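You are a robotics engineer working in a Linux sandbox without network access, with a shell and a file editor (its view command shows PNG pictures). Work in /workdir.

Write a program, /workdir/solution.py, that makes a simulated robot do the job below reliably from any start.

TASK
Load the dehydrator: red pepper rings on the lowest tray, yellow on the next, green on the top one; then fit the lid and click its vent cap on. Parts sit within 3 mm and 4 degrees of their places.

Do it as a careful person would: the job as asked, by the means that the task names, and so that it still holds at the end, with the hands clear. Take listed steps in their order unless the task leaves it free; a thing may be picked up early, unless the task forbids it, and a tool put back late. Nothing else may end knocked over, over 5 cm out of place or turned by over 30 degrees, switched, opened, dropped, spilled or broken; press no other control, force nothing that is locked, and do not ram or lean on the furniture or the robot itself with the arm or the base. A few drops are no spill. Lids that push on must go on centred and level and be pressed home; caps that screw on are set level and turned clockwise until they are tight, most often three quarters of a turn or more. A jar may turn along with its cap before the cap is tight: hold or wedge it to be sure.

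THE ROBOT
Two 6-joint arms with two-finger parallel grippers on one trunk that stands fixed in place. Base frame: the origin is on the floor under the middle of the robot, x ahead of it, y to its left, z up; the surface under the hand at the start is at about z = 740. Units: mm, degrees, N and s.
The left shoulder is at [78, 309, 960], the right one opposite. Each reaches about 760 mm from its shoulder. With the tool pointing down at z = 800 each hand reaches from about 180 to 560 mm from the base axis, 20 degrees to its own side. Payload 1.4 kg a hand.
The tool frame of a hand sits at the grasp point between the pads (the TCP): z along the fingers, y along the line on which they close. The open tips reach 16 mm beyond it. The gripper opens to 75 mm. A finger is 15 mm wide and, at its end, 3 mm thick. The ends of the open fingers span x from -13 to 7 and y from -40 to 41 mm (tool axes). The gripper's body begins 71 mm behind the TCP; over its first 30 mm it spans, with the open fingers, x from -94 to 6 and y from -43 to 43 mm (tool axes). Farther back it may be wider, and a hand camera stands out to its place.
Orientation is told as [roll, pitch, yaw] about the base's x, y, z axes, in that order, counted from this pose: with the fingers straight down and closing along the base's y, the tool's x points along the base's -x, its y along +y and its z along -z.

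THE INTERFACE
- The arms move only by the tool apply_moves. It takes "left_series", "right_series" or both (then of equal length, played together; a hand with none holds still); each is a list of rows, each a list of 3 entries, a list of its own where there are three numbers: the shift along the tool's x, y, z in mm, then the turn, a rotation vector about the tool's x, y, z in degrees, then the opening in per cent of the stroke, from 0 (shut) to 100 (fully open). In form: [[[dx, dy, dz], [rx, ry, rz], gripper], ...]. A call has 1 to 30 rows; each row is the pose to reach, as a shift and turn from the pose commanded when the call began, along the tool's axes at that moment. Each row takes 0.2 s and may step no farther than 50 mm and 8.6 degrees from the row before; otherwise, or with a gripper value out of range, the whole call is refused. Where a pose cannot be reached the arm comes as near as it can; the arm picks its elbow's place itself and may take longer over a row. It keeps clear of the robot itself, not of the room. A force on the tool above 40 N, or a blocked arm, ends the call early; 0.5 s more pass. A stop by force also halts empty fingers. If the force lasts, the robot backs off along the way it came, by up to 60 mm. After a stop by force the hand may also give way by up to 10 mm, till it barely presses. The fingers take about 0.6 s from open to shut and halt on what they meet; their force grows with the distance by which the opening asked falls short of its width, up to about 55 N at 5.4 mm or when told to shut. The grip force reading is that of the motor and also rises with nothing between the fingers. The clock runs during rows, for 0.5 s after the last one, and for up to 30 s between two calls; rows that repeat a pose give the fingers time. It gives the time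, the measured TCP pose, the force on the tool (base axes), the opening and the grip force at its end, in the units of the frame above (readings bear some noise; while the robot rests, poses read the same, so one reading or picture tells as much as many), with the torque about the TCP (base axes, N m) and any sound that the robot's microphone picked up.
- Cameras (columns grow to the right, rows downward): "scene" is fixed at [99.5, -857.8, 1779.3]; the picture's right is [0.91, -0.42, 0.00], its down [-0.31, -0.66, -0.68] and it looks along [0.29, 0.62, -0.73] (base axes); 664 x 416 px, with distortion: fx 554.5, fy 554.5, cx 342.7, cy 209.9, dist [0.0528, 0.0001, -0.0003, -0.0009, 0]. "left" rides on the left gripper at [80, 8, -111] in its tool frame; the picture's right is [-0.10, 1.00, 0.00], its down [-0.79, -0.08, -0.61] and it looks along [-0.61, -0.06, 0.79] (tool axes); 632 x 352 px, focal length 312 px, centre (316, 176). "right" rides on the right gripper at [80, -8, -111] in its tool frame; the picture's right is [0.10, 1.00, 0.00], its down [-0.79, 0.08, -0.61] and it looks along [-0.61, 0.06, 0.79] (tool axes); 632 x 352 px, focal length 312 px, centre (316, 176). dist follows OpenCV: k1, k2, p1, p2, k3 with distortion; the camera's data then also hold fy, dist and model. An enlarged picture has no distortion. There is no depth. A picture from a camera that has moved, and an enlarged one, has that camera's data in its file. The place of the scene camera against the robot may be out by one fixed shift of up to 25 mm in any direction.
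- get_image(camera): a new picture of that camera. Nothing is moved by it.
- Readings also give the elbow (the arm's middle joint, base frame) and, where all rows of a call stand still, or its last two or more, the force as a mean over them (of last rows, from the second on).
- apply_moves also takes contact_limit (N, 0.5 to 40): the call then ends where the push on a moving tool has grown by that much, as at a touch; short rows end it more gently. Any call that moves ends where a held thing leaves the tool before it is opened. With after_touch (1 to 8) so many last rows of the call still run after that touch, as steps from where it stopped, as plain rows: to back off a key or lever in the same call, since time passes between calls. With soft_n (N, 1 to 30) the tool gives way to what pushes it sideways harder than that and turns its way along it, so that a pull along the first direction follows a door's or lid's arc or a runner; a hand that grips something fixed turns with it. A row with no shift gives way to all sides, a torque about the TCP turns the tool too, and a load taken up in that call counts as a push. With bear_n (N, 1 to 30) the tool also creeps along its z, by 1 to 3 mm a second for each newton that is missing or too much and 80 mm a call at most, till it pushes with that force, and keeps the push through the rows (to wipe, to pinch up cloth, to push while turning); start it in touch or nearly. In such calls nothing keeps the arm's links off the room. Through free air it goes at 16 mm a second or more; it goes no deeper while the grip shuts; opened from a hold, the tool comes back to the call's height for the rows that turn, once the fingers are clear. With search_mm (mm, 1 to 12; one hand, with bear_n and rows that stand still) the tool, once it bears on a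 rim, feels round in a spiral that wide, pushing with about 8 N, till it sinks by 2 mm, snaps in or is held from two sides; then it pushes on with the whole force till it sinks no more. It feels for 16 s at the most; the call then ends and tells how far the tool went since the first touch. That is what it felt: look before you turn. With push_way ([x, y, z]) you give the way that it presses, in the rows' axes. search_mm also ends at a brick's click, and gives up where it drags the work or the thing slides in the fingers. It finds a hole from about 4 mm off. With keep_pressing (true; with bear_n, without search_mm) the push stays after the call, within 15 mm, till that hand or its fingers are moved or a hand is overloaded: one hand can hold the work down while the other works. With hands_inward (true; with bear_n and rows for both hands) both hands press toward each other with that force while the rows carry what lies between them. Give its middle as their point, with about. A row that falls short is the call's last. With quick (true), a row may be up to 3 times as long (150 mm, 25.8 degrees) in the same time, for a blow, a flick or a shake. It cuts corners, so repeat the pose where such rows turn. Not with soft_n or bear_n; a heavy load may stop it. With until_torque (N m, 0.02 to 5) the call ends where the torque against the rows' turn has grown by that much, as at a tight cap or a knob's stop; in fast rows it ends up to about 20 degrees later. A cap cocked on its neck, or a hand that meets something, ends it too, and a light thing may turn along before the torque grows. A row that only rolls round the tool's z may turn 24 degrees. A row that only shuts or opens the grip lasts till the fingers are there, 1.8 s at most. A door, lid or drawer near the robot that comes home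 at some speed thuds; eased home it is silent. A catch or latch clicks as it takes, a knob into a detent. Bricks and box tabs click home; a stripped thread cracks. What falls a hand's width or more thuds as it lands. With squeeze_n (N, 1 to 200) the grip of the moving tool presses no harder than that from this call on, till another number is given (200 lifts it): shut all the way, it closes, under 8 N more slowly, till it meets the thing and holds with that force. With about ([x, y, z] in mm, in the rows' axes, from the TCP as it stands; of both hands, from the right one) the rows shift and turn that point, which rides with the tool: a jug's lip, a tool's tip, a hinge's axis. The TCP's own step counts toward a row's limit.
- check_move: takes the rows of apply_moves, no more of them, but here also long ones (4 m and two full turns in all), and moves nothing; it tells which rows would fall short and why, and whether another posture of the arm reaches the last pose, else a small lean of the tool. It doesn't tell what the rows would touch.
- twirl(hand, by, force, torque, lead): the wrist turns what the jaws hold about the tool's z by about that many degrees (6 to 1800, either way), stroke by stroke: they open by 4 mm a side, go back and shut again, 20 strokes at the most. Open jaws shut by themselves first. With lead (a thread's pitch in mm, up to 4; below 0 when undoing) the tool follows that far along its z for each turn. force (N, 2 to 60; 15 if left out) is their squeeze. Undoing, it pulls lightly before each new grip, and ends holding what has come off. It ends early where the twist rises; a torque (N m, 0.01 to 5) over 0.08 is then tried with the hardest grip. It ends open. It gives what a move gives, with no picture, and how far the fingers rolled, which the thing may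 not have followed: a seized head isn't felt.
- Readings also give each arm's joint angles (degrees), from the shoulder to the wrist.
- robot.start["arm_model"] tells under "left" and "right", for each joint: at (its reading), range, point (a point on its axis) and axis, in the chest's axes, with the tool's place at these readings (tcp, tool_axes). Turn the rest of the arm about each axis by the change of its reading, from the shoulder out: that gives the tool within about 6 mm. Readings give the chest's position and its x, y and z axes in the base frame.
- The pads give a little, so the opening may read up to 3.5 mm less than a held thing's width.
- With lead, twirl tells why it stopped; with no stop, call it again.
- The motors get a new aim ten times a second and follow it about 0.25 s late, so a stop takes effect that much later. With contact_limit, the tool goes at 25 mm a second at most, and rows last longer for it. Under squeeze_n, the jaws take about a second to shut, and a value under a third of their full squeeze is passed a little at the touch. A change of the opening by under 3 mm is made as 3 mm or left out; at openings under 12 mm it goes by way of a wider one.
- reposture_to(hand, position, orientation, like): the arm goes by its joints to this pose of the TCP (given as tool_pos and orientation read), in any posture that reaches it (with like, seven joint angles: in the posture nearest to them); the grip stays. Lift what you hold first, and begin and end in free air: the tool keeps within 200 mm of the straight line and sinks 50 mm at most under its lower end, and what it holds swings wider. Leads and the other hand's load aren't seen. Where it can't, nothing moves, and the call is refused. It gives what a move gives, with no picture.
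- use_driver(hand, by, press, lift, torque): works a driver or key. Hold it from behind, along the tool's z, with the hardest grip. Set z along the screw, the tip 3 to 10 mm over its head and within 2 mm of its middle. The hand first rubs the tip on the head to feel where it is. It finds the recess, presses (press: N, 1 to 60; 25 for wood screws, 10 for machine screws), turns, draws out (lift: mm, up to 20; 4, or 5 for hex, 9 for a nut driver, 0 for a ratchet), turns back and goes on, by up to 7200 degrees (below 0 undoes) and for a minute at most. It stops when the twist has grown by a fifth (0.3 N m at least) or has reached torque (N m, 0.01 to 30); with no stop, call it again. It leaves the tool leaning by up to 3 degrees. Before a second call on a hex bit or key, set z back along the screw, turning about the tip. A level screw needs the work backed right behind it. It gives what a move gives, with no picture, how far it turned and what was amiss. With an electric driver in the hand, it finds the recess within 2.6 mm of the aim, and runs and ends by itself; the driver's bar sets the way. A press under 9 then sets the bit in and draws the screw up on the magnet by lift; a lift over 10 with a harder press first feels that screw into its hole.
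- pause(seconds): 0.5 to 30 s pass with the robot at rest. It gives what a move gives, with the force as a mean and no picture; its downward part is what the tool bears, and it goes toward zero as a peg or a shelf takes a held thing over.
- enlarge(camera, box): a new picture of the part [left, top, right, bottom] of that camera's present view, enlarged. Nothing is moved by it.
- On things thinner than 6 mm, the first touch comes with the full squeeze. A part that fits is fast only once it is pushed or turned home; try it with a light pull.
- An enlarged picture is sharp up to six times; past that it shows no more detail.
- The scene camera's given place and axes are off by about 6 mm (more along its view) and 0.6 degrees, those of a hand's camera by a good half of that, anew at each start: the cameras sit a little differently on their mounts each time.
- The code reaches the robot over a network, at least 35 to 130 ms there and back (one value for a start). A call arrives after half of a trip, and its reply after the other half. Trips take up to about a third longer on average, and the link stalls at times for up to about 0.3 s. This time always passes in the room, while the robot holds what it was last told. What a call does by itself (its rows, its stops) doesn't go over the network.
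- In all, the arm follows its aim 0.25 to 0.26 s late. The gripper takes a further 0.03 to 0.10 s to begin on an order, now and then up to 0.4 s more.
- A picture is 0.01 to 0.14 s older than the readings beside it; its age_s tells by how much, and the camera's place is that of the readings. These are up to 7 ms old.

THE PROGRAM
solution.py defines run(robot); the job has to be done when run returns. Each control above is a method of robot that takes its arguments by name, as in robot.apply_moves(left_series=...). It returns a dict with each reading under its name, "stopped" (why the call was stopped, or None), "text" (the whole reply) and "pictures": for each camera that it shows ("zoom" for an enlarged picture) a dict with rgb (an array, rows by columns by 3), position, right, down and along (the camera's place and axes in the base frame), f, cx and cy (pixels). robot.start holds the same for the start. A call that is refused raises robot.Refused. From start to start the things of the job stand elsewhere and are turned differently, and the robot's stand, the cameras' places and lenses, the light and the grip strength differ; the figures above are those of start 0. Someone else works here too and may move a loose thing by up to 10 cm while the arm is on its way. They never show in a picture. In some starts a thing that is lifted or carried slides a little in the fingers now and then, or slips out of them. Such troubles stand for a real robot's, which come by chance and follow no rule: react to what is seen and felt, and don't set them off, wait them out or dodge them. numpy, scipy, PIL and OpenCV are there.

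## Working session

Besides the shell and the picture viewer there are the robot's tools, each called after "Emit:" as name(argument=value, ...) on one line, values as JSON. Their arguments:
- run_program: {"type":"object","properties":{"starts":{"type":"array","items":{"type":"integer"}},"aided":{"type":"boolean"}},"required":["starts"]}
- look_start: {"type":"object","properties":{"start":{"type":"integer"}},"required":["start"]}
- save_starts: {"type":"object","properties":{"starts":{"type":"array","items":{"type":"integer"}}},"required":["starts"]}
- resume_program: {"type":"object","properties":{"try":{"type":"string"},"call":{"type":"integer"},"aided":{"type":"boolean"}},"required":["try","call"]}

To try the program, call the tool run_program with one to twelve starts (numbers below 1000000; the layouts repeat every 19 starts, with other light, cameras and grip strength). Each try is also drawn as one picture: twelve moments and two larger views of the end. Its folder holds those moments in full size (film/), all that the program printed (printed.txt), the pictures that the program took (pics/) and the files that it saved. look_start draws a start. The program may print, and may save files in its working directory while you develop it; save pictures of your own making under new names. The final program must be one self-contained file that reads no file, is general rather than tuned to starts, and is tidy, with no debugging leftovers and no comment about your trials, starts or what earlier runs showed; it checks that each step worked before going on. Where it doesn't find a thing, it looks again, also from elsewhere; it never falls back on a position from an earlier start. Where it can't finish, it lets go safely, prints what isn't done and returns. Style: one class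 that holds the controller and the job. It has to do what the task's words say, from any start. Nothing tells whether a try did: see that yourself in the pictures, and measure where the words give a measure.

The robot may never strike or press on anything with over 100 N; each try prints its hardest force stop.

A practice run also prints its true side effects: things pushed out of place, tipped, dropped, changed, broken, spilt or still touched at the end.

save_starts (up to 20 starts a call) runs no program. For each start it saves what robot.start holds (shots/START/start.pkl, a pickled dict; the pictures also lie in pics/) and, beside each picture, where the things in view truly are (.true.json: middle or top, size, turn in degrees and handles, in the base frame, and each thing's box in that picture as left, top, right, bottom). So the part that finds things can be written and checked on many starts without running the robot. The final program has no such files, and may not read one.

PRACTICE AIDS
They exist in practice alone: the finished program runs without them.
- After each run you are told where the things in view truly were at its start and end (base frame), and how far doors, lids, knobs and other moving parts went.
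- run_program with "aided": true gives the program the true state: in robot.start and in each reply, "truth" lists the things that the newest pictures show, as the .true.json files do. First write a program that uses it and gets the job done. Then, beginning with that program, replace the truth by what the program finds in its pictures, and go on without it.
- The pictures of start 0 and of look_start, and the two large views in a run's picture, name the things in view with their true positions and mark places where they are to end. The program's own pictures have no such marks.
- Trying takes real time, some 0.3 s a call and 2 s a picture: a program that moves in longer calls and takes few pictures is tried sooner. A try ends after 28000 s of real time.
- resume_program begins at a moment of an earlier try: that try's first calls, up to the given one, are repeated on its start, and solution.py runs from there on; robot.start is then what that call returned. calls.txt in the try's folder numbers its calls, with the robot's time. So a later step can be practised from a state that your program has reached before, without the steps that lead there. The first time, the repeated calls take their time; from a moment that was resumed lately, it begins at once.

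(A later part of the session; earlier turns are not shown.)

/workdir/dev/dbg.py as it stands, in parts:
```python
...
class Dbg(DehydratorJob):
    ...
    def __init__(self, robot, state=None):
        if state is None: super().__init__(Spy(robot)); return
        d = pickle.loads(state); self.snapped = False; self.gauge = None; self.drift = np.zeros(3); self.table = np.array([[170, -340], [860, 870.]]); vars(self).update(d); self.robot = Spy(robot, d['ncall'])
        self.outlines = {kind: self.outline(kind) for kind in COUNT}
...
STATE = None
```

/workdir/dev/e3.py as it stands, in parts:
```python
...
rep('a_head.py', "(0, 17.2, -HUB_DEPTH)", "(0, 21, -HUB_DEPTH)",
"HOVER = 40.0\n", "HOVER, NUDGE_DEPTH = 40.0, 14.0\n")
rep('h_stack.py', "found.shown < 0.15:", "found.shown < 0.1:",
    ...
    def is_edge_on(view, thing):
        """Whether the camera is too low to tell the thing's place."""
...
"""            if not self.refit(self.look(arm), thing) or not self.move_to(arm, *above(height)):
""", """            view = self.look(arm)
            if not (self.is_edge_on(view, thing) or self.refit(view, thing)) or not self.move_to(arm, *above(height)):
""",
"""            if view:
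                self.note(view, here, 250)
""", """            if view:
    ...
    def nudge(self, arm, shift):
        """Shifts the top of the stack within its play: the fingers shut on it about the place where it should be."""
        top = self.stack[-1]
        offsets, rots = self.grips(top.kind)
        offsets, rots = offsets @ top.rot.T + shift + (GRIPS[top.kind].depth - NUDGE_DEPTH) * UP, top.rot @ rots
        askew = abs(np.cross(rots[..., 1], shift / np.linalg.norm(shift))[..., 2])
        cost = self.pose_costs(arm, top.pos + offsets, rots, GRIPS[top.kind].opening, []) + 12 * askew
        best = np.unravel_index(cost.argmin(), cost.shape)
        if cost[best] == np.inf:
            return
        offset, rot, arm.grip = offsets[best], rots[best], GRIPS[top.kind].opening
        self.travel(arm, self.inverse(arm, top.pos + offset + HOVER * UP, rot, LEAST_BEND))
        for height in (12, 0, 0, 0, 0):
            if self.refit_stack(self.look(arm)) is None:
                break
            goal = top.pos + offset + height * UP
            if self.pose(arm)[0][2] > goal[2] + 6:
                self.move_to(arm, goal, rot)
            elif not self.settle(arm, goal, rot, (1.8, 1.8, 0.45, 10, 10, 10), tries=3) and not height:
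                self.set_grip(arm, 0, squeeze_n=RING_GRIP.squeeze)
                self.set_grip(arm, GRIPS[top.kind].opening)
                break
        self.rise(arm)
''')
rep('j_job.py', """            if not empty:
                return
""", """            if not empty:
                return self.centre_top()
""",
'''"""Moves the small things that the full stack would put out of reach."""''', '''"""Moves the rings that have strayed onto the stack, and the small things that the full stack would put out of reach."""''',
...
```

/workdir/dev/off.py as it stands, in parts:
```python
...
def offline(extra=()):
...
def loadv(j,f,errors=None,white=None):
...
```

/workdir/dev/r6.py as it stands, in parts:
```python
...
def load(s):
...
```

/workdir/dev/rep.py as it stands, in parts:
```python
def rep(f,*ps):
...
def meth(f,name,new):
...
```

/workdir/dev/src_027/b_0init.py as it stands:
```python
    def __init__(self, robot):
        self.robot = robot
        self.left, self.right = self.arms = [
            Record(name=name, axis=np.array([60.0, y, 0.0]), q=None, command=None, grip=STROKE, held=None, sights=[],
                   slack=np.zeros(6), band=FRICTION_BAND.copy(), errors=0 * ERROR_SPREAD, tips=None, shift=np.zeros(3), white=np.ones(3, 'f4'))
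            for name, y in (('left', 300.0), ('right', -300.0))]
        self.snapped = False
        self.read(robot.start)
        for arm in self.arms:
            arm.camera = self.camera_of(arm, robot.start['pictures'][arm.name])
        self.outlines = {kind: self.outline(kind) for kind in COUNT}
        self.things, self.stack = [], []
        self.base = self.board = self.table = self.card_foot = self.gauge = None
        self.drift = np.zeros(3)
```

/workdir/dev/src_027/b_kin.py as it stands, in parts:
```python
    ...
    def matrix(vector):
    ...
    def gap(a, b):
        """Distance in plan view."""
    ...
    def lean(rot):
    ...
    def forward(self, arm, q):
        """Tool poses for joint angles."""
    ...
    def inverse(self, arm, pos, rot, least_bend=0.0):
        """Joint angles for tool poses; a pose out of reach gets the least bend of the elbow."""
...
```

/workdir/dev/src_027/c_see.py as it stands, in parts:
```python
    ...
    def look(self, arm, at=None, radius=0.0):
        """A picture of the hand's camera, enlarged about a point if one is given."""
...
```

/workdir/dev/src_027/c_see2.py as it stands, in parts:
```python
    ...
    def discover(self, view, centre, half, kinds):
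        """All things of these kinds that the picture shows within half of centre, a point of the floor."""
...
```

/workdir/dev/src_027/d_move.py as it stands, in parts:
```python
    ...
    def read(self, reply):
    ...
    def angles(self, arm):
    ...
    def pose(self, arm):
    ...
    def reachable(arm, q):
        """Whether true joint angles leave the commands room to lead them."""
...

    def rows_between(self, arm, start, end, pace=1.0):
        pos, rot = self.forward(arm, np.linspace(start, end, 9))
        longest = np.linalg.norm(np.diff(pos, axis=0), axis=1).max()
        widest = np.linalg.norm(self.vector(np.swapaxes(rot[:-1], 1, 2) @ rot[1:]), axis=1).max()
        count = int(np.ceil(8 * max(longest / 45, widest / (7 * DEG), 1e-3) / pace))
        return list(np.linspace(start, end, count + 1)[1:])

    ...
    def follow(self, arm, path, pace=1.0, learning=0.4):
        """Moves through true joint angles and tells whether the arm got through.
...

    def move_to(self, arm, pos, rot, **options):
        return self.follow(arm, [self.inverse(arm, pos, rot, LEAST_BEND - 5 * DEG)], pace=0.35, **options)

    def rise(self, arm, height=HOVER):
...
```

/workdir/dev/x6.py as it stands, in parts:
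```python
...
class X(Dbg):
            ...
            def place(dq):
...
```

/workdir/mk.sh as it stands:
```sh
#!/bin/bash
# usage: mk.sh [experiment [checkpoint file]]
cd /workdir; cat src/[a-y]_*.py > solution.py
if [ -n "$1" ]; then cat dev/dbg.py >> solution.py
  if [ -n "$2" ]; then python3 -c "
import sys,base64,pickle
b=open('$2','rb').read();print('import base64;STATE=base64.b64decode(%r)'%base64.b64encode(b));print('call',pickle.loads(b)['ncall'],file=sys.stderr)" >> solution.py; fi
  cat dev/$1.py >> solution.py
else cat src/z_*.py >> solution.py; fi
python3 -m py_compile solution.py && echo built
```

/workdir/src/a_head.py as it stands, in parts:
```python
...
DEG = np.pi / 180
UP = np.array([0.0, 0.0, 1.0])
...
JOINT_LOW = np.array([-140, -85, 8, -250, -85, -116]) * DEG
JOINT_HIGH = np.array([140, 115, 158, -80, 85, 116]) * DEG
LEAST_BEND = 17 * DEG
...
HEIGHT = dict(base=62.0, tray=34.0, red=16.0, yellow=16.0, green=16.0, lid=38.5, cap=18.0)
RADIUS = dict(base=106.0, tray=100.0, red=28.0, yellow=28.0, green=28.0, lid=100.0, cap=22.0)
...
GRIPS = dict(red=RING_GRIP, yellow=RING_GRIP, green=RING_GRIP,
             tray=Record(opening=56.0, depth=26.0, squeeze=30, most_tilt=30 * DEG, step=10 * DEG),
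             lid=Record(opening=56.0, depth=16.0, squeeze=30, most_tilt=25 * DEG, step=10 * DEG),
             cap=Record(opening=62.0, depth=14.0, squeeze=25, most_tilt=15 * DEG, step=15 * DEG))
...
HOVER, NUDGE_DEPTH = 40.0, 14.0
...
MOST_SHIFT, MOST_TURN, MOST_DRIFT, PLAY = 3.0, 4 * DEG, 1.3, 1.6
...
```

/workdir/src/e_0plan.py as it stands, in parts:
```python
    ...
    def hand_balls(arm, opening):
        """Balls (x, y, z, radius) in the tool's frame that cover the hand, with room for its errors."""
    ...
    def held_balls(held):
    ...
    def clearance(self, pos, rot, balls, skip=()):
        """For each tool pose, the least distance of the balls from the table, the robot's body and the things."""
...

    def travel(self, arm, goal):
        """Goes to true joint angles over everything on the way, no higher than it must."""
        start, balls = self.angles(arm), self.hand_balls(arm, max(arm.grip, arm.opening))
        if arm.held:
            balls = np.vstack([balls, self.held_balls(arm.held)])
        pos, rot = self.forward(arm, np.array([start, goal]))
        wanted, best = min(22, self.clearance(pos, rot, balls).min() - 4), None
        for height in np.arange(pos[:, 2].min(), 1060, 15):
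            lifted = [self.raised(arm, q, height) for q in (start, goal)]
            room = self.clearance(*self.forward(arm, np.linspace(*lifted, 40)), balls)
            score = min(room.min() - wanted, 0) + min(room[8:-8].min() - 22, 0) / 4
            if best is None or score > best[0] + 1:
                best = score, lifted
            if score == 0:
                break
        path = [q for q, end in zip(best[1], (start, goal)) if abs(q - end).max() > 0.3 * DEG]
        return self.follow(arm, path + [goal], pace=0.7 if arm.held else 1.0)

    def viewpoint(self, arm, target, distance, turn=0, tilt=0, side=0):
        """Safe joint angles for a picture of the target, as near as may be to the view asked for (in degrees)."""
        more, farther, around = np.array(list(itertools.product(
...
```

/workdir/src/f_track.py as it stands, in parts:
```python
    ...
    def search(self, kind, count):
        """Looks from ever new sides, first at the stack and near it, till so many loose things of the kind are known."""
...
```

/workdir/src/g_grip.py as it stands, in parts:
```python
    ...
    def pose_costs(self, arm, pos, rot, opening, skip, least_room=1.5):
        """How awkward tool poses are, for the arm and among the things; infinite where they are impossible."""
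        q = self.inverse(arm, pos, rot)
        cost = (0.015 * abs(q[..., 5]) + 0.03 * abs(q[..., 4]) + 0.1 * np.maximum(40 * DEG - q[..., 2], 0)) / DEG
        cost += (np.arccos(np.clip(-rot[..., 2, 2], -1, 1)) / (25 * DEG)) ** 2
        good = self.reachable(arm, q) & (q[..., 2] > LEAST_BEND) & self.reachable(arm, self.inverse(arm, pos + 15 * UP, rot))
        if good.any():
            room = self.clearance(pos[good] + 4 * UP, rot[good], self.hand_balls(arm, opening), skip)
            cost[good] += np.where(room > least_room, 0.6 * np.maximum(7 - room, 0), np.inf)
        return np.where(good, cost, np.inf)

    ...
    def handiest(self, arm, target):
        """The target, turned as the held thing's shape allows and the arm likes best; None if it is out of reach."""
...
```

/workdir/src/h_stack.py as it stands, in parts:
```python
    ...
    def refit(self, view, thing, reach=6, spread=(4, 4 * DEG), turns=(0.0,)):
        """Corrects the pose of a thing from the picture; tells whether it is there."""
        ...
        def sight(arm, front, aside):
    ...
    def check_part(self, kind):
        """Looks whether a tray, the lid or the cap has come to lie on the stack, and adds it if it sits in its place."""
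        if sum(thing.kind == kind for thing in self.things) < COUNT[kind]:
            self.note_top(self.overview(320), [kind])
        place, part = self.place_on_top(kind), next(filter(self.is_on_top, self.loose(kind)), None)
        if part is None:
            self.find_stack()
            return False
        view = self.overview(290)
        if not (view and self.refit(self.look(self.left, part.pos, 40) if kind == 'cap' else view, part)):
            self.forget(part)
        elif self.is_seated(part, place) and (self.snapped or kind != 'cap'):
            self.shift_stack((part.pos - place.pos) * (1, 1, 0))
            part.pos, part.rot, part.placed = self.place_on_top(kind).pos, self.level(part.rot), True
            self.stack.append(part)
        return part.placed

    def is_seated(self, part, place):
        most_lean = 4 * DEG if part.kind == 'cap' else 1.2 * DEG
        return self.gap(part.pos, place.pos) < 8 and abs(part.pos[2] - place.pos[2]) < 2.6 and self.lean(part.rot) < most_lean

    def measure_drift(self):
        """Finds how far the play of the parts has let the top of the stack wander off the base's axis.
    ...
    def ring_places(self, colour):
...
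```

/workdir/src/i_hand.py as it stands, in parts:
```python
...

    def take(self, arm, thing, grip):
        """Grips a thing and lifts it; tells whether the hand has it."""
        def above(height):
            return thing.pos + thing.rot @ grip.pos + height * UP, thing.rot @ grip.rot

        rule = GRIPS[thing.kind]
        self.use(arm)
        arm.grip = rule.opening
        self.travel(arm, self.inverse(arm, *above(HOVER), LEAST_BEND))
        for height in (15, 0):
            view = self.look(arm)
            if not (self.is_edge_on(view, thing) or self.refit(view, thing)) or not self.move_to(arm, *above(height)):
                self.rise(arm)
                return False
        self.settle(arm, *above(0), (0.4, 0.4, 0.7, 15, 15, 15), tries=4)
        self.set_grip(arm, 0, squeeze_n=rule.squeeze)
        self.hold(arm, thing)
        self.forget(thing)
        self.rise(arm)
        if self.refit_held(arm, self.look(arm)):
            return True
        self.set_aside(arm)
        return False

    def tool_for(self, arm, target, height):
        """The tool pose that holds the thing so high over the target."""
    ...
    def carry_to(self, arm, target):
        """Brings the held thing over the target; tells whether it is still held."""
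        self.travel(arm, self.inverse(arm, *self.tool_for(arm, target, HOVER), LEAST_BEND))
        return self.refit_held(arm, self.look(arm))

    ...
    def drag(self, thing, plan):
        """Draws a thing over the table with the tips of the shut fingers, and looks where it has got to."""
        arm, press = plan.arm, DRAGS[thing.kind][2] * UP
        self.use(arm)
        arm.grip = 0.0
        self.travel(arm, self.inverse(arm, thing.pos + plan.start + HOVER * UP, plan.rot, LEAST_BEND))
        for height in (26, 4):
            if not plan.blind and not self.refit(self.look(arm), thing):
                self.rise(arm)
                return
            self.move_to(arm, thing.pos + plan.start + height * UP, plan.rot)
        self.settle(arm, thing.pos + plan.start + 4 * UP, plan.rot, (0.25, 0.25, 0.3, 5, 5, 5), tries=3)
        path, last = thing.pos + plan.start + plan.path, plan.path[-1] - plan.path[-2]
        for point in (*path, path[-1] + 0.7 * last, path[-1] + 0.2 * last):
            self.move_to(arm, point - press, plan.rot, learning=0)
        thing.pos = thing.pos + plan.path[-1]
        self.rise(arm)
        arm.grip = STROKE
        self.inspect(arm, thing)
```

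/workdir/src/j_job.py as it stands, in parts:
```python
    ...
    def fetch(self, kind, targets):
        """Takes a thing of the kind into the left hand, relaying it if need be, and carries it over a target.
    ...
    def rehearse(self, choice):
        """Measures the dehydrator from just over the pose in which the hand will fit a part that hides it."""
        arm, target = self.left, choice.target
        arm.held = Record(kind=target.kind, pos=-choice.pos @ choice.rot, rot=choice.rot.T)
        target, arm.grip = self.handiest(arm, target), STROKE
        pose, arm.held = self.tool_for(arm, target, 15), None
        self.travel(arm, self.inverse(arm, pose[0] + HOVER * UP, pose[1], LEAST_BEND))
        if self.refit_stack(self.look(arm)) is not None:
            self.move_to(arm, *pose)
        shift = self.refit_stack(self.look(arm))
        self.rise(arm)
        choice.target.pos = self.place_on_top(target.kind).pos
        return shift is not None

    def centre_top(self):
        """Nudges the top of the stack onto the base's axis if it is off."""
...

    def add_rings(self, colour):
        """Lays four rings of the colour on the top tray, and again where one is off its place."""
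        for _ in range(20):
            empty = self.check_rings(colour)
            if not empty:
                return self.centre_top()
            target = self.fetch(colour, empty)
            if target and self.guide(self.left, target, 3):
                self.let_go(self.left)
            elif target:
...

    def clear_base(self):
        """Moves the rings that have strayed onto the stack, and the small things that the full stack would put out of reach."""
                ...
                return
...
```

```bash
cd /workdir/dev; python3 ev.py 029_start9 v 30; sed -n '/^>add_part 708/,/^>add_part 839/p' ../runs/029_start9/log.txt | cut -c1-130; grep -c '^>seat' ../runs/02[79]*/log.txt
```

```text
/029_start9 tray[3] 2.2/1 red[4] 3.0/5 yellow[4] 1.6/1 green[4] 3.3/2
   v156 measure_drift ('red', -1, 1) 1.6mm 1d -> 2.7mm 5d z0 tilt0
>add_part 708 lid
>check_part 708 lid
   refit v333 tray [474.7 203.  882.9] yaw -59.4 lean 0.1 d [ 0.1  0.  -0.1] m 0.93 s 0.40  | true [461. 207. 883.] -148.0 0
>clear_base 710
CHECKPOINT 4_clear_base call 710 time 1229.8
>relay 710 lid [ 653.7 -199.9  773.4] yaw -0.0 lean 0.7
>inspect 710 right lid [ 653.7 -199.9  773.4] yaw -0.0 lean 0.7
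>take 713 right lid [ 655.6 -203.5  774.9] yaw -0.0 lean 0.4 cost 3.9 tilt 30
   refit v335 lid [ 658.1 -203.   775. ] yaw -0.0 lean 0.6 d [2.5 0.6 0.1] m 0.86 s 0.77  
   refit v336 lid [ 656.  -202.   772.8] yaw -0.0 lean 0.8 d [-2.1  1.  -2.2] m 0.80 s 0.77  
   settle 0 moves [-1.9  0.7 -0.7] [0.2 0.2 0. ]
   grip 719 0 -> 34.4 29.4
   refit v337 lid [ 652.9 -201.9  807.2] yaw 0.0 lean 1.9 d [1.8 0.9 2.2] m 0.76 s 0.70  
>set_down 721 right lid [335.  -60.  788.5] yaw -52.6 lean 0.0
   refit v338 lid [332.1 -62.5 824.3] yaw 27.5 lean 1.0 d [ 0.2  0.2 -0.1] m 0.70 s 0.70  
   grip 726 46.4 -> 46.4 0.1
>inspect 727 left lid [336.3 -59.8 788.2] yaw 27.2 lean 0.1
>rehearse 730 cost 0.2 tilt 5
   refit v340 tray [473.8 201.3 883. ] yaw -59.5 lean 0.1 d [-1.  -1.6  0.1] m 0.90 s 0.33  | true [461. 207. 883.] -148.0 0
   refit v341 tray [474.3 203.1 882.5] yaw -59.0 lean 0.0 d [ 0.6  1.8 -0.4] m 0.88 s 0.35  | true [461. 207. 883.] -148.0 0
>take 735 left lid [340.3 -69.7 789.1] yaw -0.0 lean 0.9 cost 0.2 tilt 5
   refit v342 lid [339.8 -69.  789.9] yaw -0.0 lean 0.9 d [-0.5  0.7  0.8] m 0.92 s 0.75  
   refit v343 lid [337.1 -71.3 790.2] yaw -0.0 lean 0.8 d [-2.6 -2.3  0.3] m 0.93 s 0.74  
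   settle 1 moves [-0.2  0.3 -0.2] [0. 0. 0.]
   grip 742 0 -> 34.4 29.5
   refit v344 lid [335.4 -67.8 824. ] yaw 0.2 lean 1.3 d [-0.4 -0.3 -0. ] m 0.79 s 0.61  
   refit v345 lid [473.3 202.8 948.6] yaw 40.6 lean 0.6 d [-0.2  0.2  0.4] m 0.73 s 0.60  
>seat 746 left lid [474.3 203.1 913.5] yaw 40.5 lean 0.0
   settle 0 moves [ 0.3 -0.2 -1.9] [0.1 0.1 0.2]
   refit v346 lid [472.8 203.1 913.1] yaw 40.5 lean 0.1 d [-0. -0.  0.] m 0.72 s 0.60  
   grip 750 46.4 -> 46.4 0.1
>check_part 751 lid
   refit v347 lid [471.8 202.4 913.1] yaw 40.5 lean 1.3 d [-1.  -0.8  0.1] m 0.81 s 0.88  
>clear_base 753
CHECKPOINT 4_clear_base call 753 time 1320.6
>take 753 left lid [471.8 202.4 913.1] yaw 40.5 lean 1.3 cost 0.2 tilt 5
   refit v348 lid [472.2 203.4 912.9] yaw 40.5 lean 0.2 d [ 0.4  1.  -0.3] m 0.78 s 0.75  
   refit v349 lid [472.5 202.2 912.8] yaw 40.5 lean 0.1 d [ 0.3 -1.1 -0.1] m 0.78 s 0.74  
   settle 0 moves [ 0.6 -0.6  1.3] [-0.1 -0.1  0.1]
   grip 759 0 -> 34.4 30.3
   refit v350 lid [471.1 202.9 949.6] yaw 40.5 lean 0.6 d [0.4 0.3 0.1] m 0.79 s 0.60  
   refit v351 lid [472.9 203.1 952.3] yaw 40.5 lean 0.2 d [-0.   0.1  0.1] m 0.68 s 0.60  
>seat 763 left lid [474.3 203.1 913.5] yaw 40.5 lean 0.0
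   settle 4 moves [-0.5  0.2  0.6] [-0.1 -0.1  0.8]
   refit v352 lid [471.5 203.6 915.6] yaw 41.3 lean 2.6 d [ 0.3 -0.2 -0. ] m 0.73 s 0.62  
   settle 1 moves [ 0.1  0.  -0.7] [ 0.1 -0.2 -0.5]
   refit v353 lid [475.6 203.1 914. ] yaw 40.2 lean 0.4 d [-0.   0.1  0. ] m 0.70 s 0.60  
   grip 776 46.4 -> 46.4 0.1
>check_part 777 lid
   refit v354 lid [473.2 203.3 914.6] yaw 40.2 lean 1.8 d [-2.4  0.2  0.6] m 0.63 s 0.89  
>clear_base 779
CHECKPOINT 4_clear_base call 779 time 1368.4
>take 779 left lid [473.2 203.3 914.6] yaw 40.2 lean 1.8 cost 0.2 tilt 5
   refit v355 lid [474.7 204.7 913.2] yaw 40.2 lean 0.4 d [ 1.5  1.4 -1.4] m 0.84 s 0.74  
   refit v356 lid [474.8 203.2 913. ] yaw 40.2 lean 0.4 d [ 0.1 -1.5 -0.2] m 0.79 s 0.74  
   settle 0 moves [-0.   0.1  0.4] [ 0.1  0.2 -0.1]
   grip 785 0 -> 34.4 29.3
   refit v357 lid [473.5 203.8 953.3] yaw 40.2 lean 0.3 d [0.7 0.1 0.8] m 0.73 s 0.61  
   refit v358 lid [478.2 202.6 956.8] yaw 40.5 lean 1.0 d [0.  0.1 0. ] m 0.72 s 0.60  
>seat 789 left lid [474.3 203.1 913.5] yaw 40.5 lean 0.0
   settle 2 moves [-0.1 -0.1 -2.4] [-0.  0. -0.]
   refit v359 lid [474.1 203.1 913. ] yaw 40.5 lean 0.1 d [ 0.1  0.  -0.1] m 0.69 s 0.60  
   grip 795 46.4 -> 46.4 0.0
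>check_part 796 lid
   refit v360 lid [473.3 202.3 913.3] yaw 40.5 lean 1.5 d [-0.7 -0.8  0.3] m 0.74 s 0.89  
>clear_base 798
CHECKPOINT 4_clear_base call 798 time 1401.7
>take 798 left lid [473.3 202.3 913.3] yaw 40.5 lean 1.5 cost 0.2 tilt 5
   refit v361 lid [473.5 203.6 912.9] yaw 40.5 lean 0.1 d [ 0.2  1.3 -0.3] m 0.78 s 0.75  
   refit v362 lid [473.7 203.1 912.9] yaw 40.5 lean 0.2 d [ 0.2 -0.5 -0.1] m 0.77 s 0.74  
   settle 2 moves [ 0.   0.3 -0.2] [0.1 0.2 0.2]
   grip 806 0 -> 34.4 30.2
   refit v363 lid [472.7 203.9 950.8] yaw 40.5 lean 0.1 d [0.4 0.4 0.6] m 0.72 s 0.60  
   refit v364 lid [472.9 204.  950. ] yaw 40.7 lean 1.1 d [ 0.1  0.2 -0.2] m 0.75 s 0.61  
>seat 810 left lid [474.3 203.1 913.5] yaw 40.5 lean 0.0
   settle 3 moves [-0.3 -0.  -1.6] [0.1 0.2 0.7]
   refit v365 lid [475.  202.3 913.7] yaw 40.6 lean 0.4 d [ 0.  -0.1 -0. ] m 0.70 s 0.61  
   grip 817 46.4 -> 46.4 0.0
>check_part 818 lid
   refit v366 lid [474.3 201.3 913.1] yaw 40.6 lean 0.7 d [-0.7 -1.  -0.5] m 0.69 s 0.89  
>measure_drift 820
   refit v367 lid [474.6 202.5 912.4] yaw 40.6 lean 0.4 d [ 0.3  1.1 -1.2] m 0.69 s 0.80  
<drift lid [ 1.38 -0.33] None
>nudge 823 left 
   refit v368 lid [473.4 202.  913.9] yaw 40.6 lean 0.7 d [-1.   0.7  0.3] m 0.82 s 0.75  
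   refit v369 lid [473.5 201.4 913.3] yaw 40.6 lean 0.5 d [ 0.1 -0.6 -0.6] m 0.81 s 0.74  
   refit v370 lid [473.6 200.4 913.6] yaw 40.6 lean 0.3 d [ 0.1 -1.1  0.3] m 0.76 s 0.73  
   settle 2 moves [ 0.2 -0.1  0.7] [-0.2 -0.2 -0.5]
   refit v371 lid [473.5 200.5 913.6] yaw 40.6 lean 0.4 d [-0.1  0.1 -0. ] m 0.80 s 0.73  
   settle 0 moves [ 0.3 -0.2  0.7] [-0.2 -0.2 -0.5]
   grip 833 0 -> 34.9 5.9
   grip 834 56.0 -> 55.9 0.1
>measure_drift 835
   refit v372 lid [473.6 203.3 912.5] yaw 40.6 lean 0.8 d [ 0.2  2.8 -1. ] m 0.68 s 0.80  
<drift lid [0.44 0.49] None
CHECKPOINT 5_add_part call 839 time 1478.4
>add_part 839 cap
../runs/027_start0/log.txt:2
../runs/027_start3/log.txt:2
../runs/027_start5/log.txt:3
../runs/027_start6/log.txt:3
../runs/027_start7/log.txt:4
../runs/027_start8/log.txt:4
../runs/029_start0/log.txt:4
../runs/029_start10/log.txt:4
../runs/029_start11/log.txt:4
../runs/029_start12/log.txt:3
../runs/029_start13/log.txt:4
../runs/029_start3/log.txt:4
../runs/029_start4/log.txt:4
../runs/029_start5/log.txt:4
../runs/029_start6/log.txt:5
../runs/029_start9/log.txt:7
```

```bash
cd /workdir/dev; cat > q30.py <<'E'
import glob,re,numpy as np
rows=[]
for f in sorted(glob.glob('/workdir/runs/02[5-9]*/log.txt')):
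    L=open(f).read().split('\n');mode=None
    for i,l in enumerate(L):
        if l.startswith('>'):
            mode=l.split()[0][1:]
            if mode=='seat': tz=float(re.search(r'\[(.*?)\]',l).group(1).split()[2]);kind=l.split()[3];first=True
            if mode=='check_part': kind2=l.split()[2];n=0
        m=re.match(r'\s+refit v\d+ (\w+) \[(.*?)\] yaw \S+ lean (\S+)',l)
        if m and mode=='seat':
            rows.append(('seat',kind,float(m.group(2).split()[2])-tz,float(m.group(3)),'grip' in L[i+1],l.split('|')[-1] if '|' in l else ''))
        if m and mode=='check_part' and m.group(1)==kind2!='cap' and 'grip' in L[i-2]:
            rows.append(('check',kind,float(m.group(2).split()[2])-tz,float(m.group(3)),'measure_drift' in L[i+1],l.split('|')[-1] if '|' in l else ''))
for md in ('seat','check'):
  for k in ('tray','lid'):
    for ok in (True,False): print(md,k,ok,' '.join('%.1f/%.1f'%r[2:4] for r in rows if r[:2]==(md,k) and r[4]==ok))
E
python3 q30.py
```

```text
seat tray True 0.0/0.2 0.0/0.2 -0.2/0.3 -0.3/0.2 0.0/0.0 -0.1/0.1 0.2/0.2 0.0/0.0 0.1/0.1 -0.2/0.2 -0.3/0.2 0.0/0.2 -0.1/0.1 -0.3/0.2 0.6/0.2 -0.3/0.1 0.4/0.0 0.5/0.1 0.4/0.1 0.0/0.2 -0.1/0.2 0.2/0.2 -0.1/0.1 0.1/0.1 -0.1/0.1 0.0/0.2 0.0/0.2 0.1/0.2 -0.1/0.1 0.0/0.1 -0.3/0.1 -0.1/0.2 0.1/0.1 0.0/0.1 -0.5/0.1 0.0/0.2 0.0/0.2 -0.2/0.2 -0.3/0.2 -0.4/0.1 0.0/0.1 0.0/0.1 -0.2/0.0 -0.2/0.2 0.2/0.1 -0.4/0.1 0.2/0.1 -0.4/0.2 0.0/0.1 0.7/0.1 -0.1/0.1 0.3/0.1 -0.3/0.1 -0.2/0.1 -0.1/0.1
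seat tray False 3.2/2.4 3.4/2.2
seat lid True 0.0/0.3 -0.1/0.1 0.8/0.1 0.2/0.0 0.4/0.3 -0.5/0.2 -0.3/0.3 -0.1/0.4 -0.1/0.1 -0.3/0.1 0.3/0.1 0.5/0.1 0.8/0.1 -0.4/0.1 0.5/0.4 -0.5/0.1 0.2/0.4
seat lid False 2.8/1.7 2.9/2.9 2.1/2.6
check tray True -0.6/0.1 -0.5/0.1 -0.2/0.1 0.3/0.1 -0.4/0.1 0.2/0.1 -0.3/0.1 -0.4/0.1 0.1/0.2 -0.5/0.2 -0.6/0.1 -0.5/0.1 -0.6/0.2 -0.4/0.1 -0.3/0.0 0.0/0.1 0.1/0.1 -0.2/0.1 -0.1/0.1 -0.4/0.1 -0.8/0.1 -0.8/0.1 -1.1/0.1 -0.9/0.1 -0.7/0.1 -0.9/0.0 -0.2/0.1 -0.3/0.1 -0.5/0.1 -0.7/0.1 -0.6/0.1 -0.4/0.0 0.2/0.1 -0.4/0.0 -0.6/0.1 -0.5/0.1 -0.7/0.1 -0.8/0.1 -0.9/0.1 -0.4/0.1 -0.1/0.2 -0.9/0.1 -0.2/0.4 -0.4/0.1 -0.4/0.0 -0.6/0.1
check tray False -0.3/0.2 -0.1/0.1 -0.7/0.0 -0.5/0.1 -0.4/0.2 -0.6/0.3 -0.8/0.1 -0.8/0.2 -1.0/0.1 -0.8/0.0
check lid True 0.0/0.7 -0.2/1.0 -1.3/0.7 -0.1/0.9 -0.5/1.0 -1.5/0.2 0.7/0.7 1.0/0.9 -0.1/0.4 -0.1/0.6 -0.4/0.7
check lid False -0.8/0.7 -0.6/1.1 0.0/1.5 -0.4/1.3 1.1/1.8 -0.2/1.5
```

```bash
cd /workdir/dev; cat rep.py; cp -r ../src src_029; python3 - <<'E'
from rep import *
rep('d_move',"""    def rows_between(self, arm, start, end, pace=1.0):
        pos, rot = self.forward(arm, np.linspace(start, end, 9))
""","""    def rows_between(self, arm, start, end, pace=1.0):
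        \"\"\"Steps that are short enough for rows, and for the shoulder, which lets the hand dip if it is hurried.\"\"\"
        start, end = np.clip([start, end], JOINT_LOW, JOINT_HIGH)
        pos, rot = self.forward(arm, np.linspace(start, end, 9))
""","count = int(np.ceil(8 * max(longest / 45, widest / (7 * DEG), 1e-3) / pace))","count = int(np.ceil(max(8 * longest / 45, 8 * widest / (7 * DEG), (start - end)[1] / (3 * DEG), 1e-3) / pace))",
"""    def move_to(self, arm, pos, rot, **options):
        return self.follow(arm, [self.inverse(arm, pos, rot, LEAST_BEND - 5 * DEG)], pace=0.35, **options)
""","""    def reach(self, arm, pos, rot):
        \"\"\"Joint angles for a tool pose; the fingers lean outward a little if the elbow or the wrist needs it.\"\"\"
        leans = np.outer(np.arange(0, 10, 0.5) * DEG, np.cross(pos - arm.axis, UP) / self.gap(pos, arm.axis))
        q = self.inverse(arm, pos, self.matrix(leans) @ rot, LEAST_BEND - DEG)
        q = q[np.argmax(np.r_[(q[:-1, 2] > LEAST_BEND - DEG / 2) & (q[:-1, 3] - arm.errors[3] < JOINT_HIGH[3] - 2 * DEG), True])]
        return np.clip(q, JOINT_LOW + arm.errors[:6], JOINT_HIGH + arm.errors[:6])

    def move_to(self, arm, pos, rot, **options):
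        return self.follow(arm, [self.reach(arm, pos, rot)], pace=0.35, **options)
""")
meth('e_0plan','raised','')
meth('e_0plan','travel','''    def travel(self, arm, goal):
        """Goes to true joint angles over everything on the way, no higher than it must."""
        start, balls = self.angles(arm), self.hand_balls(arm, max(arm.grip, arm.opening))
        if arm.held:
            balls = np.vstack([balls, self.held_balls(arm.held)])
        pos, rot = self.forward(arm, np.array([start, goal]))
        first, last = np.minimum(self.clearance(pos, rot, balls) - 4, TRAVEL_ROOM)
        wanted, least, path = np.interp(range(40), (0, 7, 32, 39), (first, TRAVEL_ROOM, TRAVEL_ROOM, last)), np.inf, []
        for height in np.arange(pos[:, 2].min(), 1060, 15):
            lifted = [q if at[2] >= height else self.reach(arm, np.r_[at[:2], height], axes) for q, at, axes in zip((start, goal), pos, rot)]
            lack = np.maximum(wanted - self.clearance(*self.forward(arm, np.linspace(*lifted, 40)), balls), 0)
            if lack.max() + lack.mean() < least - 1:
                least, path = lack.max() + lack.mean(), [q for q, end in zip(lifted, (start, goal)) if abs(q - end).max() > 0.3 * DEG]
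            if least < 1:
                break
        return self.follow(arm, path + [goal], pace=0.7 if arm.held else 1.0)

    def hover(self, arm, pos, rot):
        return self.travel(arm, self.reach(arm, pos + HOVER * UP, rot))
''')
rep('a_head',"HOVER, NUDGE_DEPTH = 40.0, 14.0","HOVER, TRAVEL_ROOM, NUDGE_DEPTH = 40.0, 30.0, 14.0")
rep('i_hand',"self.travel(arm, self.inverse(arm, *above(HOVER), LEAST_BEND))","self.hover(arm, *above(0))",
"self.travel(arm, self.inverse(arm, *self.tool_for(arm, target, HOVER), LEAST_BEND))","self.hover(arm, *self.tool_for(arm, target, 0))",
"self.travel(arm, self.inverse(arm, top.pos + offset + HOVER * UP, rot, LEAST_BEND))","self.hover(arm, top.pos + offset, rot)",
"self.travel(arm, self.inverse(arm, thing.pos + plan.start + HOVER * UP, plan.rot, LEAST_BEND))","self.hover(arm, thing.pos + plan.start, plan.rot)",
"""            view = self.look(arm)
            if not (self.is_edge_on(view, thing) or self.refit(view, thing)) or not self.move_to(arm, *above(height)):
                self.rise(arm)
                return False
""","""            if not (self.sight(arm, thing) and self.move_to(arm, *above(height))):
                self.give_up(arm, *above(0))
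                return False
""",
"""    def take(self, arm, thing, grip):""","""    def sight(self, arm, thing):
        \"\"\"Corrects the pose of a loose thing under the hand; tells whether it is there.\"\"\"
        view = self.look(arm)
        return self.is_edge_on(view, thing) or self.refit(view, thing) or self.refit(view, thing, 25, (8, 6 * DEG), np.arange(-8, 9, 8) * DEG)

    def give_up(self, arm, pos, rot):
        \"\"\"Backs off from a tool pose that did not work, so that another one is chosen next.\"\"\"
        arm.failures.append((pos, rot))
        self.rise(arm)

    def take(self, arm, thing, grip):""",
"""            if not plan.blind and not self.refit(self.look(arm), thing):
                self.rise(arm)
                return
            self.move_to(arm, thing.pos + plan.start + height * UP, plan.rot)
""","""            if not ((plan.blind or self.sight(arm, thing)) and self.move_to(arm, thing.pos + plan.start + height * UP, plan.rot)):
                return self.give_up(arm, thing.pos + plan.start, plan.rot)
""",
"cost = self.pose_costs(arm, top.pos + offsets, rots, GRIPS[top.kind].opening, []) + 12 * askew","cost = self.pose_costs(arm, top.pos + offsets - 6 * UP, rots, GRIPS[top.kind].opening, []) + 12 * askew")
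rep('j_job',"self.travel(arm, self.inverse(arm, pose[0] + HOVER * UP, pose[1], LEAST_BEND))","self.hover(arm, *pose)",
"""            if not empty:
                return self.centre_top()
            target = self.fetch(colour, empty)
""","""            if not empty and not self.centre_top(1.5 * MOST_DRIFT):
                return
            target = empty and self.fetch(colour, empty)
""","""                return self.centre_top()
            self.clear_base()""","""                self.centre_top(MOST_DRIFT)
                return
            self.clear_base()""")
meth('j_job','centre_top','''    def centre_top(self, most):
        """Nudges the top of the stack onto the base's axis if it is farther off than that; tells whether it did."""
        for nudges in range(3):
            self.measure_drift()
            if np.linalg.norm(self.drift) < most or not self.nudge(self.left, -self.drift):
                return nudges > 0
        self.measure_drift()
        return True
''')
rep('b_0init',"held=None, sights=[],","held=None, sights=[], failures=[],")
rep('g_grip',"""        good = self.reachable(arm, q) & (q[..., 2] > LEAST_BEND)""","""        for at, axes in arm.failures:
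            cost += 4 * (self.gap(pos, at) < 30) * ((rot * axes).sum((-1, -2)) > 1 + 2 * np.cos(25 * DEG))
        good = self.reachable(arm, q) & (q[..., 2] > LEAST_BEND)""")
meth('h_stack','is_seated','''    def is_seated(self, part, place):
        return self.gap(part.pos, place.pos) < 8 and abs(part.pos[2] - place.pos[2]) + RADIUS[part.kind] / 2 * self.lean(part.rot) < 3.4
''')
E
grep -n 'LEAST_BEND' ../src/*.py | cut -c1-170
```

```text
def rep(f,*ps):
    f='/workdir/src/'+f;s=open(f).read()
    for a,b in zip(ps[::2],ps[1::2]):
        assert a in s,(f,a);s=s.replace(a,b)
    open(f,'w').write(s)
def meth(f,name,new):
    import re
    f='/workdir/src/'+f;s=open(f).read()
    m=re.search(r'(    @staticmethod\n)?    def %s\(.*?\n\n(?=    (def |@|# --)|\Z)'%name,s,re.S);assert m,name
    open(f,'w').write(s[:m.start()]+(new.strip('\n')+'\n\n' if new else '')+s[m.end():])
../src/a_head.py:25:LEAST_BEND = 17 * DEG
../src/d_move.py:116:        return self.follow(arm, [self.inverse(arm, pos, rot, LEAST_BEND - 5 * DEG)], pace=0.35, **options)
../src/e_0plan.py:58:        return self.inverse(arm, np.r_[pos[:2], max(pos[2], height)], rot, LEAST_BEND)
../src/g_grip.py:15:        good = self.reachable(arm, q) & (q[..., 2] > LEAST_BEND) & self.reachable(arm, self.inverse(arm, pos + 15 * UP, rot))
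../src/i_hand.py:44:        self.travel(arm, self.inverse(arm, *above(HOVER), LEAST_BEND))
../src/i_hand.py:76:        self.travel(arm, self.inverse(arm, *self.tool_for(arm, target, HOVER), LEAST_BEND))
../src/i_hand.py:177:        self.travel(arm, self.inverse(arm, top.pos + offset + HOVER * UP, rot, LEAST_BEND))
../src/i_hand.py:195:        self.travel(arm, self.inverse(arm, thing.pos + plan.start + HOVER * UP, plan.rot, LEAST_BEND))
../src/j_job.py:70:        self.travel(arm, self.inverse(arm, pose[0] + HOVER * UP, pose[1], LEAST_BEND))Traceback (most recent call last):
  File "<stdin>", line 2, in <module>
  File "/workdir/dev/rep.py", line 2, in rep
    f='/workdir/src/'+f;s=open(f).read()
                          ~~~~^^^
FileNotFoundError: [Errno 2] No such file or directory: '/workdir/src/d_move'
```

```bash
cd /workdir/dev; sed -i "s#f='/workdir/src/'+f;#f='/workdir/src/'+f.replace('.py','')+'.py';#" rep.py; python3 - <<'E'
from rep import *
rep('d_move',"""    def rows_between(self, arm, start, end, pace=1.0):
        pos, rot = self.forward(arm, np.linspace(start, end, 9))
""","""    def rows_between(self, arm, start, end, pace=1.0):
        \"\"\"Steps that are short enough for rows, and for the shoulder, which lets the hand dip if it has to lift fast.\"\"\"
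        start, end = np.clip([start, end], JOINT_LOW, JOINT_HIGH)
        pos, rot = self.forward(arm, np.linspace(start, end, 9))
""","count = int(np.ceil(8 * max(longest / 45, widest / (7 * DEG), 1e-3) / pace))","count = int(np.ceil(max(8 * longest / 45, 8 * widest / (7 * DEG), (start - end)[1] / (3 * DEG), 1e-3) / pace))",
"""    def move_to(self, arm, pos, rot, **options):
        return self.follow(arm, [self.inverse(arm, pos, rot, LEAST_BEND - 5 * DEG)], pace=0.35, **options)
""","""    def reach(self, arm, pos, rot):
        \"\"\"Joint angles for a tool pose; the fingers lean outward a little if the elbow or the wrist needs it.\"\"\"
        leans = np.outer(np.arange(0, 10, 0.5) * DEG, np.cross(pos - arm.axis, UP) / self.gap(pos, arm.axis))
        q = self.inverse(arm, pos, self.matrix(leans) @ rot, LEAST_BEND - DEG)
        q = q[np.argmax(np.r_[(q[:-1, 2] > LEAST_BEND - DEG / 2) & (q[:-1, 3] - arm.errors[3] < JOINT_HIGH[3] - 2 * DEG), True])]
        return np.clip(q, JOINT_LOW + arm.errors[:6], JOINT_HIGH + arm.errors[:6])

    def move_to(self, arm, pos, rot, **options):
        return self.follow(arm, [self.reach(arm, pos, rot)], pace=0.35, **options)
""")
meth('e_0plan','raised','')
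meth('e_0plan','travel','''    def travel(self, arm, goal):
        """Goes to true joint angles over everything on the way, no higher than it must."""
        start, balls = self.angles(arm), self.hand_balls(arm, max(arm.grip, arm.opening))
        if arm.held:
            balls = np.vstack([balls, self.held_balls(arm.held)])
        pos, rot = self.forward(arm, np.array([start, goal]))
        first, last = np.minimum(self.clearance(pos, rot, balls) - 4, TRAVEL_ROOM)
        wanted, least, path = np.interp(range(40), (0, 7, 32, 39), (first, TRAVEL_ROOM, TRAVEL_ROOM, last)), np.inf, []
        for height in np.arange(pos[:, 2].min(), 1060, 15):
            lifted = [q if at[2] >= height else self.reach(arm, np.r_[at[:2], height], axes) for q, at, axes in zip((start, goal), pos, rot)]
            lack = np.maximum(wanted - self.clearance(*self.forward(arm, np.linspace(*lifted, 40)), balls), 0)
            if lack.max() + lack.mean() < least - 1:
                least, path = lack.max() + lack.mean(), [q for q, end in zip(lifted, (start, goal)) if abs(q - end).max() > 0.3 * DEG]
            if least < 1:
                break
        return self.follow(arm, path + [goal], pace=0.7 if arm.held else 1.0)

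    def hover(self, arm, pos, rot):
        return self.travel(arm, self.reach(arm, pos + HOVER * UP, rot))
''')
rep('a_head',"HOVER, NUDGE_DEPTH = 40.0, 14.0","HOVER, TRAVEL_ROOM, NUDGE_DEPTH = 40.0, 30.0, 14.0")
rep('i_hand',"self.travel(arm, self.inverse(arm, *above(HOVER), LEAST_BEND))","self.hover(arm, *above(0))",
"self.travel(arm, self.inverse(arm, *self.tool_for(arm, target, HOVER), LEAST_BEND))","self.hover(arm, *self.tool_for(arm, target, 0))",
"self.travel(arm, self.inverse(arm, top.pos + offset + HOVER * UP, rot, LEAST_BEND))","self.hover(arm, top.pos + offset, rot)",
"self.travel(arm, self.inverse(arm, thing.pos + plan.start + HOVER * UP, plan.rot, LEAST_BEND))","self.hover(arm, thing.pos + plan.start, plan.rot)",
"""            view = self.look(arm)
            if not (self.is_edge_on(view, thing) or self.refit(view, thing)) or not self.move_to(arm, *above(height)):
                self.rise(arm)
                return False
""","""            if not (self.sight(arm, thing) and self.move_to(arm, *above(height))):
                self.give_up(arm, *above(0))
                return False
""",
"""    def take(self, arm, thing, grip):""","""    def sight(self, arm, thing):
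        \"\"\"Corrects the pose of a loose thing under the hand; tells whether it is there.\"\"\"
        view = self.look(arm)
        return self.is_edge_on(view, thing) or self.refit(view, thing) or self.refit(view, thing, 25, (8, 6 * DEG), np.arange(-8, 9, 8) * DEG)

    def give_up(self, arm, pos, rot):
        \"\"\"Backs off from a tool pose that did not work, so that another one is chosen next.\"\"\"
        arm.failures.append((pos, rot))
        self.rise(arm)

    def take(self, arm, thing, grip):""",
"""            if not plan.blind and not self.refit(self.look(arm), thing):
                self.rise(arm)
                return
            self.move_to(arm, thing.pos + plan.start + height * UP, plan.rot)
""","""            if not ((plan.blind or self.sight(arm, thing)) and self.move_to(arm, thing.pos + plan.start + height * UP, plan.rot)):
                self.give_up(arm, thing.pos + plan.start, plan.rot)
                return
""",
"cost = self.pose_costs(arm, top.pos + offsets, rots, GRIPS[top.kind].opening, []) + 12 * askew","cost = self.pose_costs(arm, top.pos + offsets - 6 * UP, rots, GRIPS[top.kind].opening, []) + 12 * askew")
rep('j_job',"self.travel(arm, self.inverse(arm, pose[0] + HOVER * UP, pose[1], LEAST_BEND))","self.hover(arm, *pose)",
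"""    def add_rings(self, colour):
        \"\"\"Lays four""","""    def lay_rings(self, colour):
        \"\"\"Lays four""",
"""            if not empty:
                return self.centre_top()
""","""            if not empty:
                return
""","""                return self.centre_top()
            self.clear_base()""","""                self.centre_top(MOST_DRIFT)
                return
            self.clear_base()""","""    def clear_base(self):""","""    def add_rings(self, colour):
        self.lay_rings(colour)
        if self.centre_top(1.5 * MOST_DRIFT):
            self.lay_rings(colour)

    def clear_base(self):""")
meth('j_job','centre_top','''    def centre_top(self, most):
        """Nudges the top of the stack onto the base's axis if it is farther off than that; tells whether it was."""
        self.measure_drift()
        was_off = np.linalg.norm(self.drift) > most
        for _ in range(3):
            if np.linalg.norm(self.drift) > most:
                self.nudge(self.left, -self.drift)
                self.measure_drift()
        return was_off
''')
rep('b_0init',"held=None, sights=[],","held=None, sights=[], failures=[],")
rep('g_grip',"""        good = self.reachable(arm, q) & (q[..., 2] > LEAST_BEND)""","""        for at, axes in arm.failures:
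            cost += 4 * (self.gap(pos, at) < 30) * ((rot * axes).sum((-1, -2)) > 1 + 2 * np.cos(25 * DEG))
        good = self.reachable(arm, q) & (q[..., 2] > LEAST_BEND)""")
meth('h_stack','is_seated','''    def is_seated(self, part, place):
        return self.gap(part.pos, place.pos) < 8 and abs(part.pos[2] - place.pos[2]) + RADIUS[part.kind] / 2 * self.lean(part.rot) < 3.4
''')
E
sed -i 's/vars(self).update(d); self.robot/vars(self).update(d); [vars(a).setdefault("failures", []) for a in self.arms]; self.robot/' dbg.py
cat > r19.py <<'E'
from off import *
g,j=offline();globals().update(g)
for run,ks in (('029_start12',(293,296,299,302)),('029_start5',(84,87,90)),('029_start9',(204,377)),('029_start0',(50,54,175))):
  for k in ks:
    f='/workdir/runs/%s/v%03d.pkl'%(run,k);d=pickle.load(open(f,'rb'));v=loadv(j,f)
    t=min([t for t in d['things'] if not t.placed and RADIUS[t.kind]<50],key=lambda t:j.gap(t.pos,v.tcp));p=t.pos;t0=time.time()
    ok=j.refit(v,t,25,(8,6*DEG),np.arange(-8,9,8)*DEG)
    print(run,k,t.kind,ok,t.pos,t.pos-p,round(t.match,2),round(j.lean(t.rot)/DEG),round(time.time()-t0,2))
E
python3 r19.py
cat > exp.py <<'E'
class X(Dbg):
    def main(j):
        a=j.left
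        t=[p for p in j.ring_places('yellow') if j.gap(p.pos,(517,274))<10][0]
        t=j.handiest(a,t)
        j.carry_to(a,t)
        print(j.robot.time,a.q/DEG,a.command/DEG)
def run(robot): X(robot,STATE).main()
E
cd ..; ./mk.sh exp dev/state.pkl
```

```text
029_start12 293 green True [496.04  94.45 764.9 ] [-7.41 -3.8   7.03] 0.77 16 0.39
029_start12 296 green True [496.09  94.6  764.1 ] [-6.71 -2.05  6.11] 0.84 16 0.27
029_start12 299 green True [496.4   94.47 764.65] [-6.51 -2.35  6.61] 0.83 16 0.27
029_start12 302 green True [496.51  94.59 765.13] [-6.61 -2.48  6.66] 0.82 15 0.27
029_start5 84 red False [ 492.5  -157.16  758.6 ] [0. 0. 0.] 0.61 3 0.28
029_start5 87 red True [ 482.16 -152.38  770.9 ] [-5.46 -2.41  3.71] 0.84 1 0.28
029_start5 90 red True [ 479.75 -168.9   762.12] [-15.03 -11.27   3.14] 0.46 4 0.28
029_start9 204 yellow True [ 437.04 -165.29  771.24] [-3.8  -3.65  3.66] 0.9 1 0.28
029_start9 377 cap False [284.85 128.28 757.93] [0. 0. 0.] 0.98 1 0.23
029_start0 50 green True [683.18  55.6  759.29] [ 7.   -5.71  1.65] 0.93 1 0.28
029_start0 54 green False [680.18  57.39 757.24] [0. 0. 0.] 0.93 1 0.27
029_start0 175 yellow True [686.79 252.43 752.25] [-3.1  -4.5  -3.16] 0.9 0 0.27
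builtcall 350
```

Emit:
resume_program(try="029_start3", call=350, aided=true)

```text
start 3: the program ran to its end; ended at 638 s after 3 calls; force stops 0; side effects: dh yellow is still touched; picture: runs/033_start3/film.png
truly, at the start (base frame, mm): dehydrator base middle [463.0, 318.0, 771.0], turned -90.0 degrees; drying tray middle [333.0, 542.0, 757.0], turned 2.0 degrees; red pepper ring middle [375.0, -50.0, 758.0], turned 10.0 degrees; red pepper ring middle [334.0, 32.0, 758.0], turned -80.0 degrees; red pepper ring middle [278.0, -242.0, 748.0], turned -157.0 degrees; red pepper ring middle [341.0, 121.0, 758.0], turned -136.0 degrees; drying tray middle [327.0, 813.0, 757.0], turned 87.0 degrees; yellow pepper ring middle [640.0, 239.0, 748.0], turned -147.0 degrees; yellow pepper ring middle [414.0, -199.0, 755.0], turned -148.0 degrees; yellow pepper ring middle [288.0, -48.0, 758.0], turned 36.0 degrees; yellow pepper ring middle [494.0, -150.0, 758.0], turned -175.0 degrees; drying tray middle [576.0, 608.0, 757.0], turned 12.0 degrees; green pepper ring middle [498.0, 31.0, 758.0], turned -98.0 degrees; green pepper ring middle [666.0, -178.0, 748.0], turned 41.0 degrees; green pepper ring middle [518.0, 154.0, 755.0], turned -107.0 degrees; green pepper ring middle [420.0, 150.0, 758.0], turned 99.0 degrees
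truly, at the end (base frame, mm): dehydrator base middle [463.0, 318.0, 771.0], turned -90.0 degrees; drying tray middle [464.0, 319.0, 812.0], turned -41.0 degrees; red pepper ring middle [424.0, 358.0, 807.0], turned 90.0 degrees; red pepper ring middle [503.0, 358.0, 807.0], turned 1.0 degrees; red pepper ring middle [502.0, 279.0, 807.0], turned -90.0 degrees; red pepper ring middle [425.0, 279.0, 807.0], turned -92.0 degrees; drying tray middle [464.0, 318.0, 839.0], turned 30.0 degrees; yellow pepper ring middle [497.0, 277.0, 873.0], turned -179.0 degrees; yellow pepper ring middle [414.0, -199.0, 755.0], turned -148.0 degrees; yellow pepper ring middle [424.0, 356.0, 834.0], turned 88.0 degrees; yellow pepper ring middle [494.0, -150.0, 758.0], turned -175.0 degrees; drying tray middle [576.0, 608.0, 757.0], turned 12.0 degrees; green pepper ring middle [498.0, 31.0, 758.0], turned -98.0 degrees; green pepper ring middle [666.0, -178.0, 748.0], turned 41.0 degrees; green pepper ring middle [518.0, 154.0, 755.0], turned -107.0 degrees; green pepper ring middle [420.0, 150.0, 758.0], turned 99.0 degrees
637.7 [  -4.04   21.67   91.94 -144.99    3.43    0.38] [  -3.73   21.67   91.25 -144.96    2.95   -0.36]
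```

```bash
cd /workdir/dev; python3 - <<'E'
from rep import *
meth('i_hand','sight','''    def sight(self, arm, thing):
        """Corrects the pose of a loose thing under the hand; tells whether it is there."""
        view = self.look(arm)
        if self.is_edge_on(view, thing) or self.refit(view, thing):
            return True
        for found in self.discover(view, thing.pos - HEIGHT[thing.kind] * UP, 35, [thing.kind])[:1]:
            thing.pos = found.pos
        return self.refit(view, thing, 12, (8, 6 * DEG), np.arange(-8, 9, 8) * DEG)
''')
E
cat > r19.py <<'E'
from off import *
g,j=offline();globals().update(g)
for run,ks in (('029_start12',(293,296,299,302)),('029_start5',(84,87,90)),('029_start9',(204,377)),('029_start0',(50,54,175))):
  ck=pickle.load(open('/workdir/runs/%s/ck_survey.pkl'%run,'rb'));vars(j).update(ck)
  for k in ks:
    f='/workdir/runs/%s/v%03d.pkl'%(run,k);d=pickle.load(open(f,'rb'));v=loadv(j,f)
    t=min([t for t in d['things'] if not t.placed and RADIUS[t.kind]<50],key=lambda t:j.gap(t.pos,v.tcp));p=t.pos;t0=time.time()
    j.look=lambda a:v
    ok=j.sight(None,t)
    print(run,k,t.kind,ok,t.pos,t.pos-p,round(t.match,2),round(j.lean(t.rot)/DEG),round(time.time()-t0,2))
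E
python3 r19.py; python3 sv.py 029_start0 53 54; 
```

```text
029_start12 293 green True [496.06  94.43 764.92] [-7.39 -3.82  7.05] 0.82 16 1.38
029_start12 296 green True [496.12  94.63 764.18] [-6.67 -2.02  6.18] 0.82 16 1.14
029_start12 299 green True [496.41  94.49 764.68] [-6.5  -2.33  6.64] 0.82 16 1.3
029_start12 302 green True [496.52  94.54 765.11] [-6.6  -2.53  6.65] 0.84 16 1.18
029_start5 84 red False [ 492.5  -157.16  758.6 ] [0. 0. 0.] 0.61 3 1.32
029_start5 87 red True [ 482.16 -152.4   770.9 ] [-5.46 -2.42  3.7 ] 0.84 1 1.29
029_start5 90 red False [ 494.77 -157.64  758.98] [0. 0. 0.] 0.49 4 2.39
029_start9 204 yellow True [ 437.04 -165.28  771.25] [-3.81 -3.64  3.67] 0.89 1 1.24
029_start9 377 cap False [284.85 128.28 757.93] [0. 0. 0.] 0.98 1 0.11
029_start0 50 green True [683.16  55.62 759.31] [ 6.98 -5.69  1.67] 0.93 1 0.19
029_start0 54 green False [680.18  57.39 757.24] [0. 0. 0.] 0.93 1 1.37
029_start0 175 yellow True [686.78 252.44 752.26] [-3.11 -4.49 -3.15] 0.9 0 0.16
ok
```

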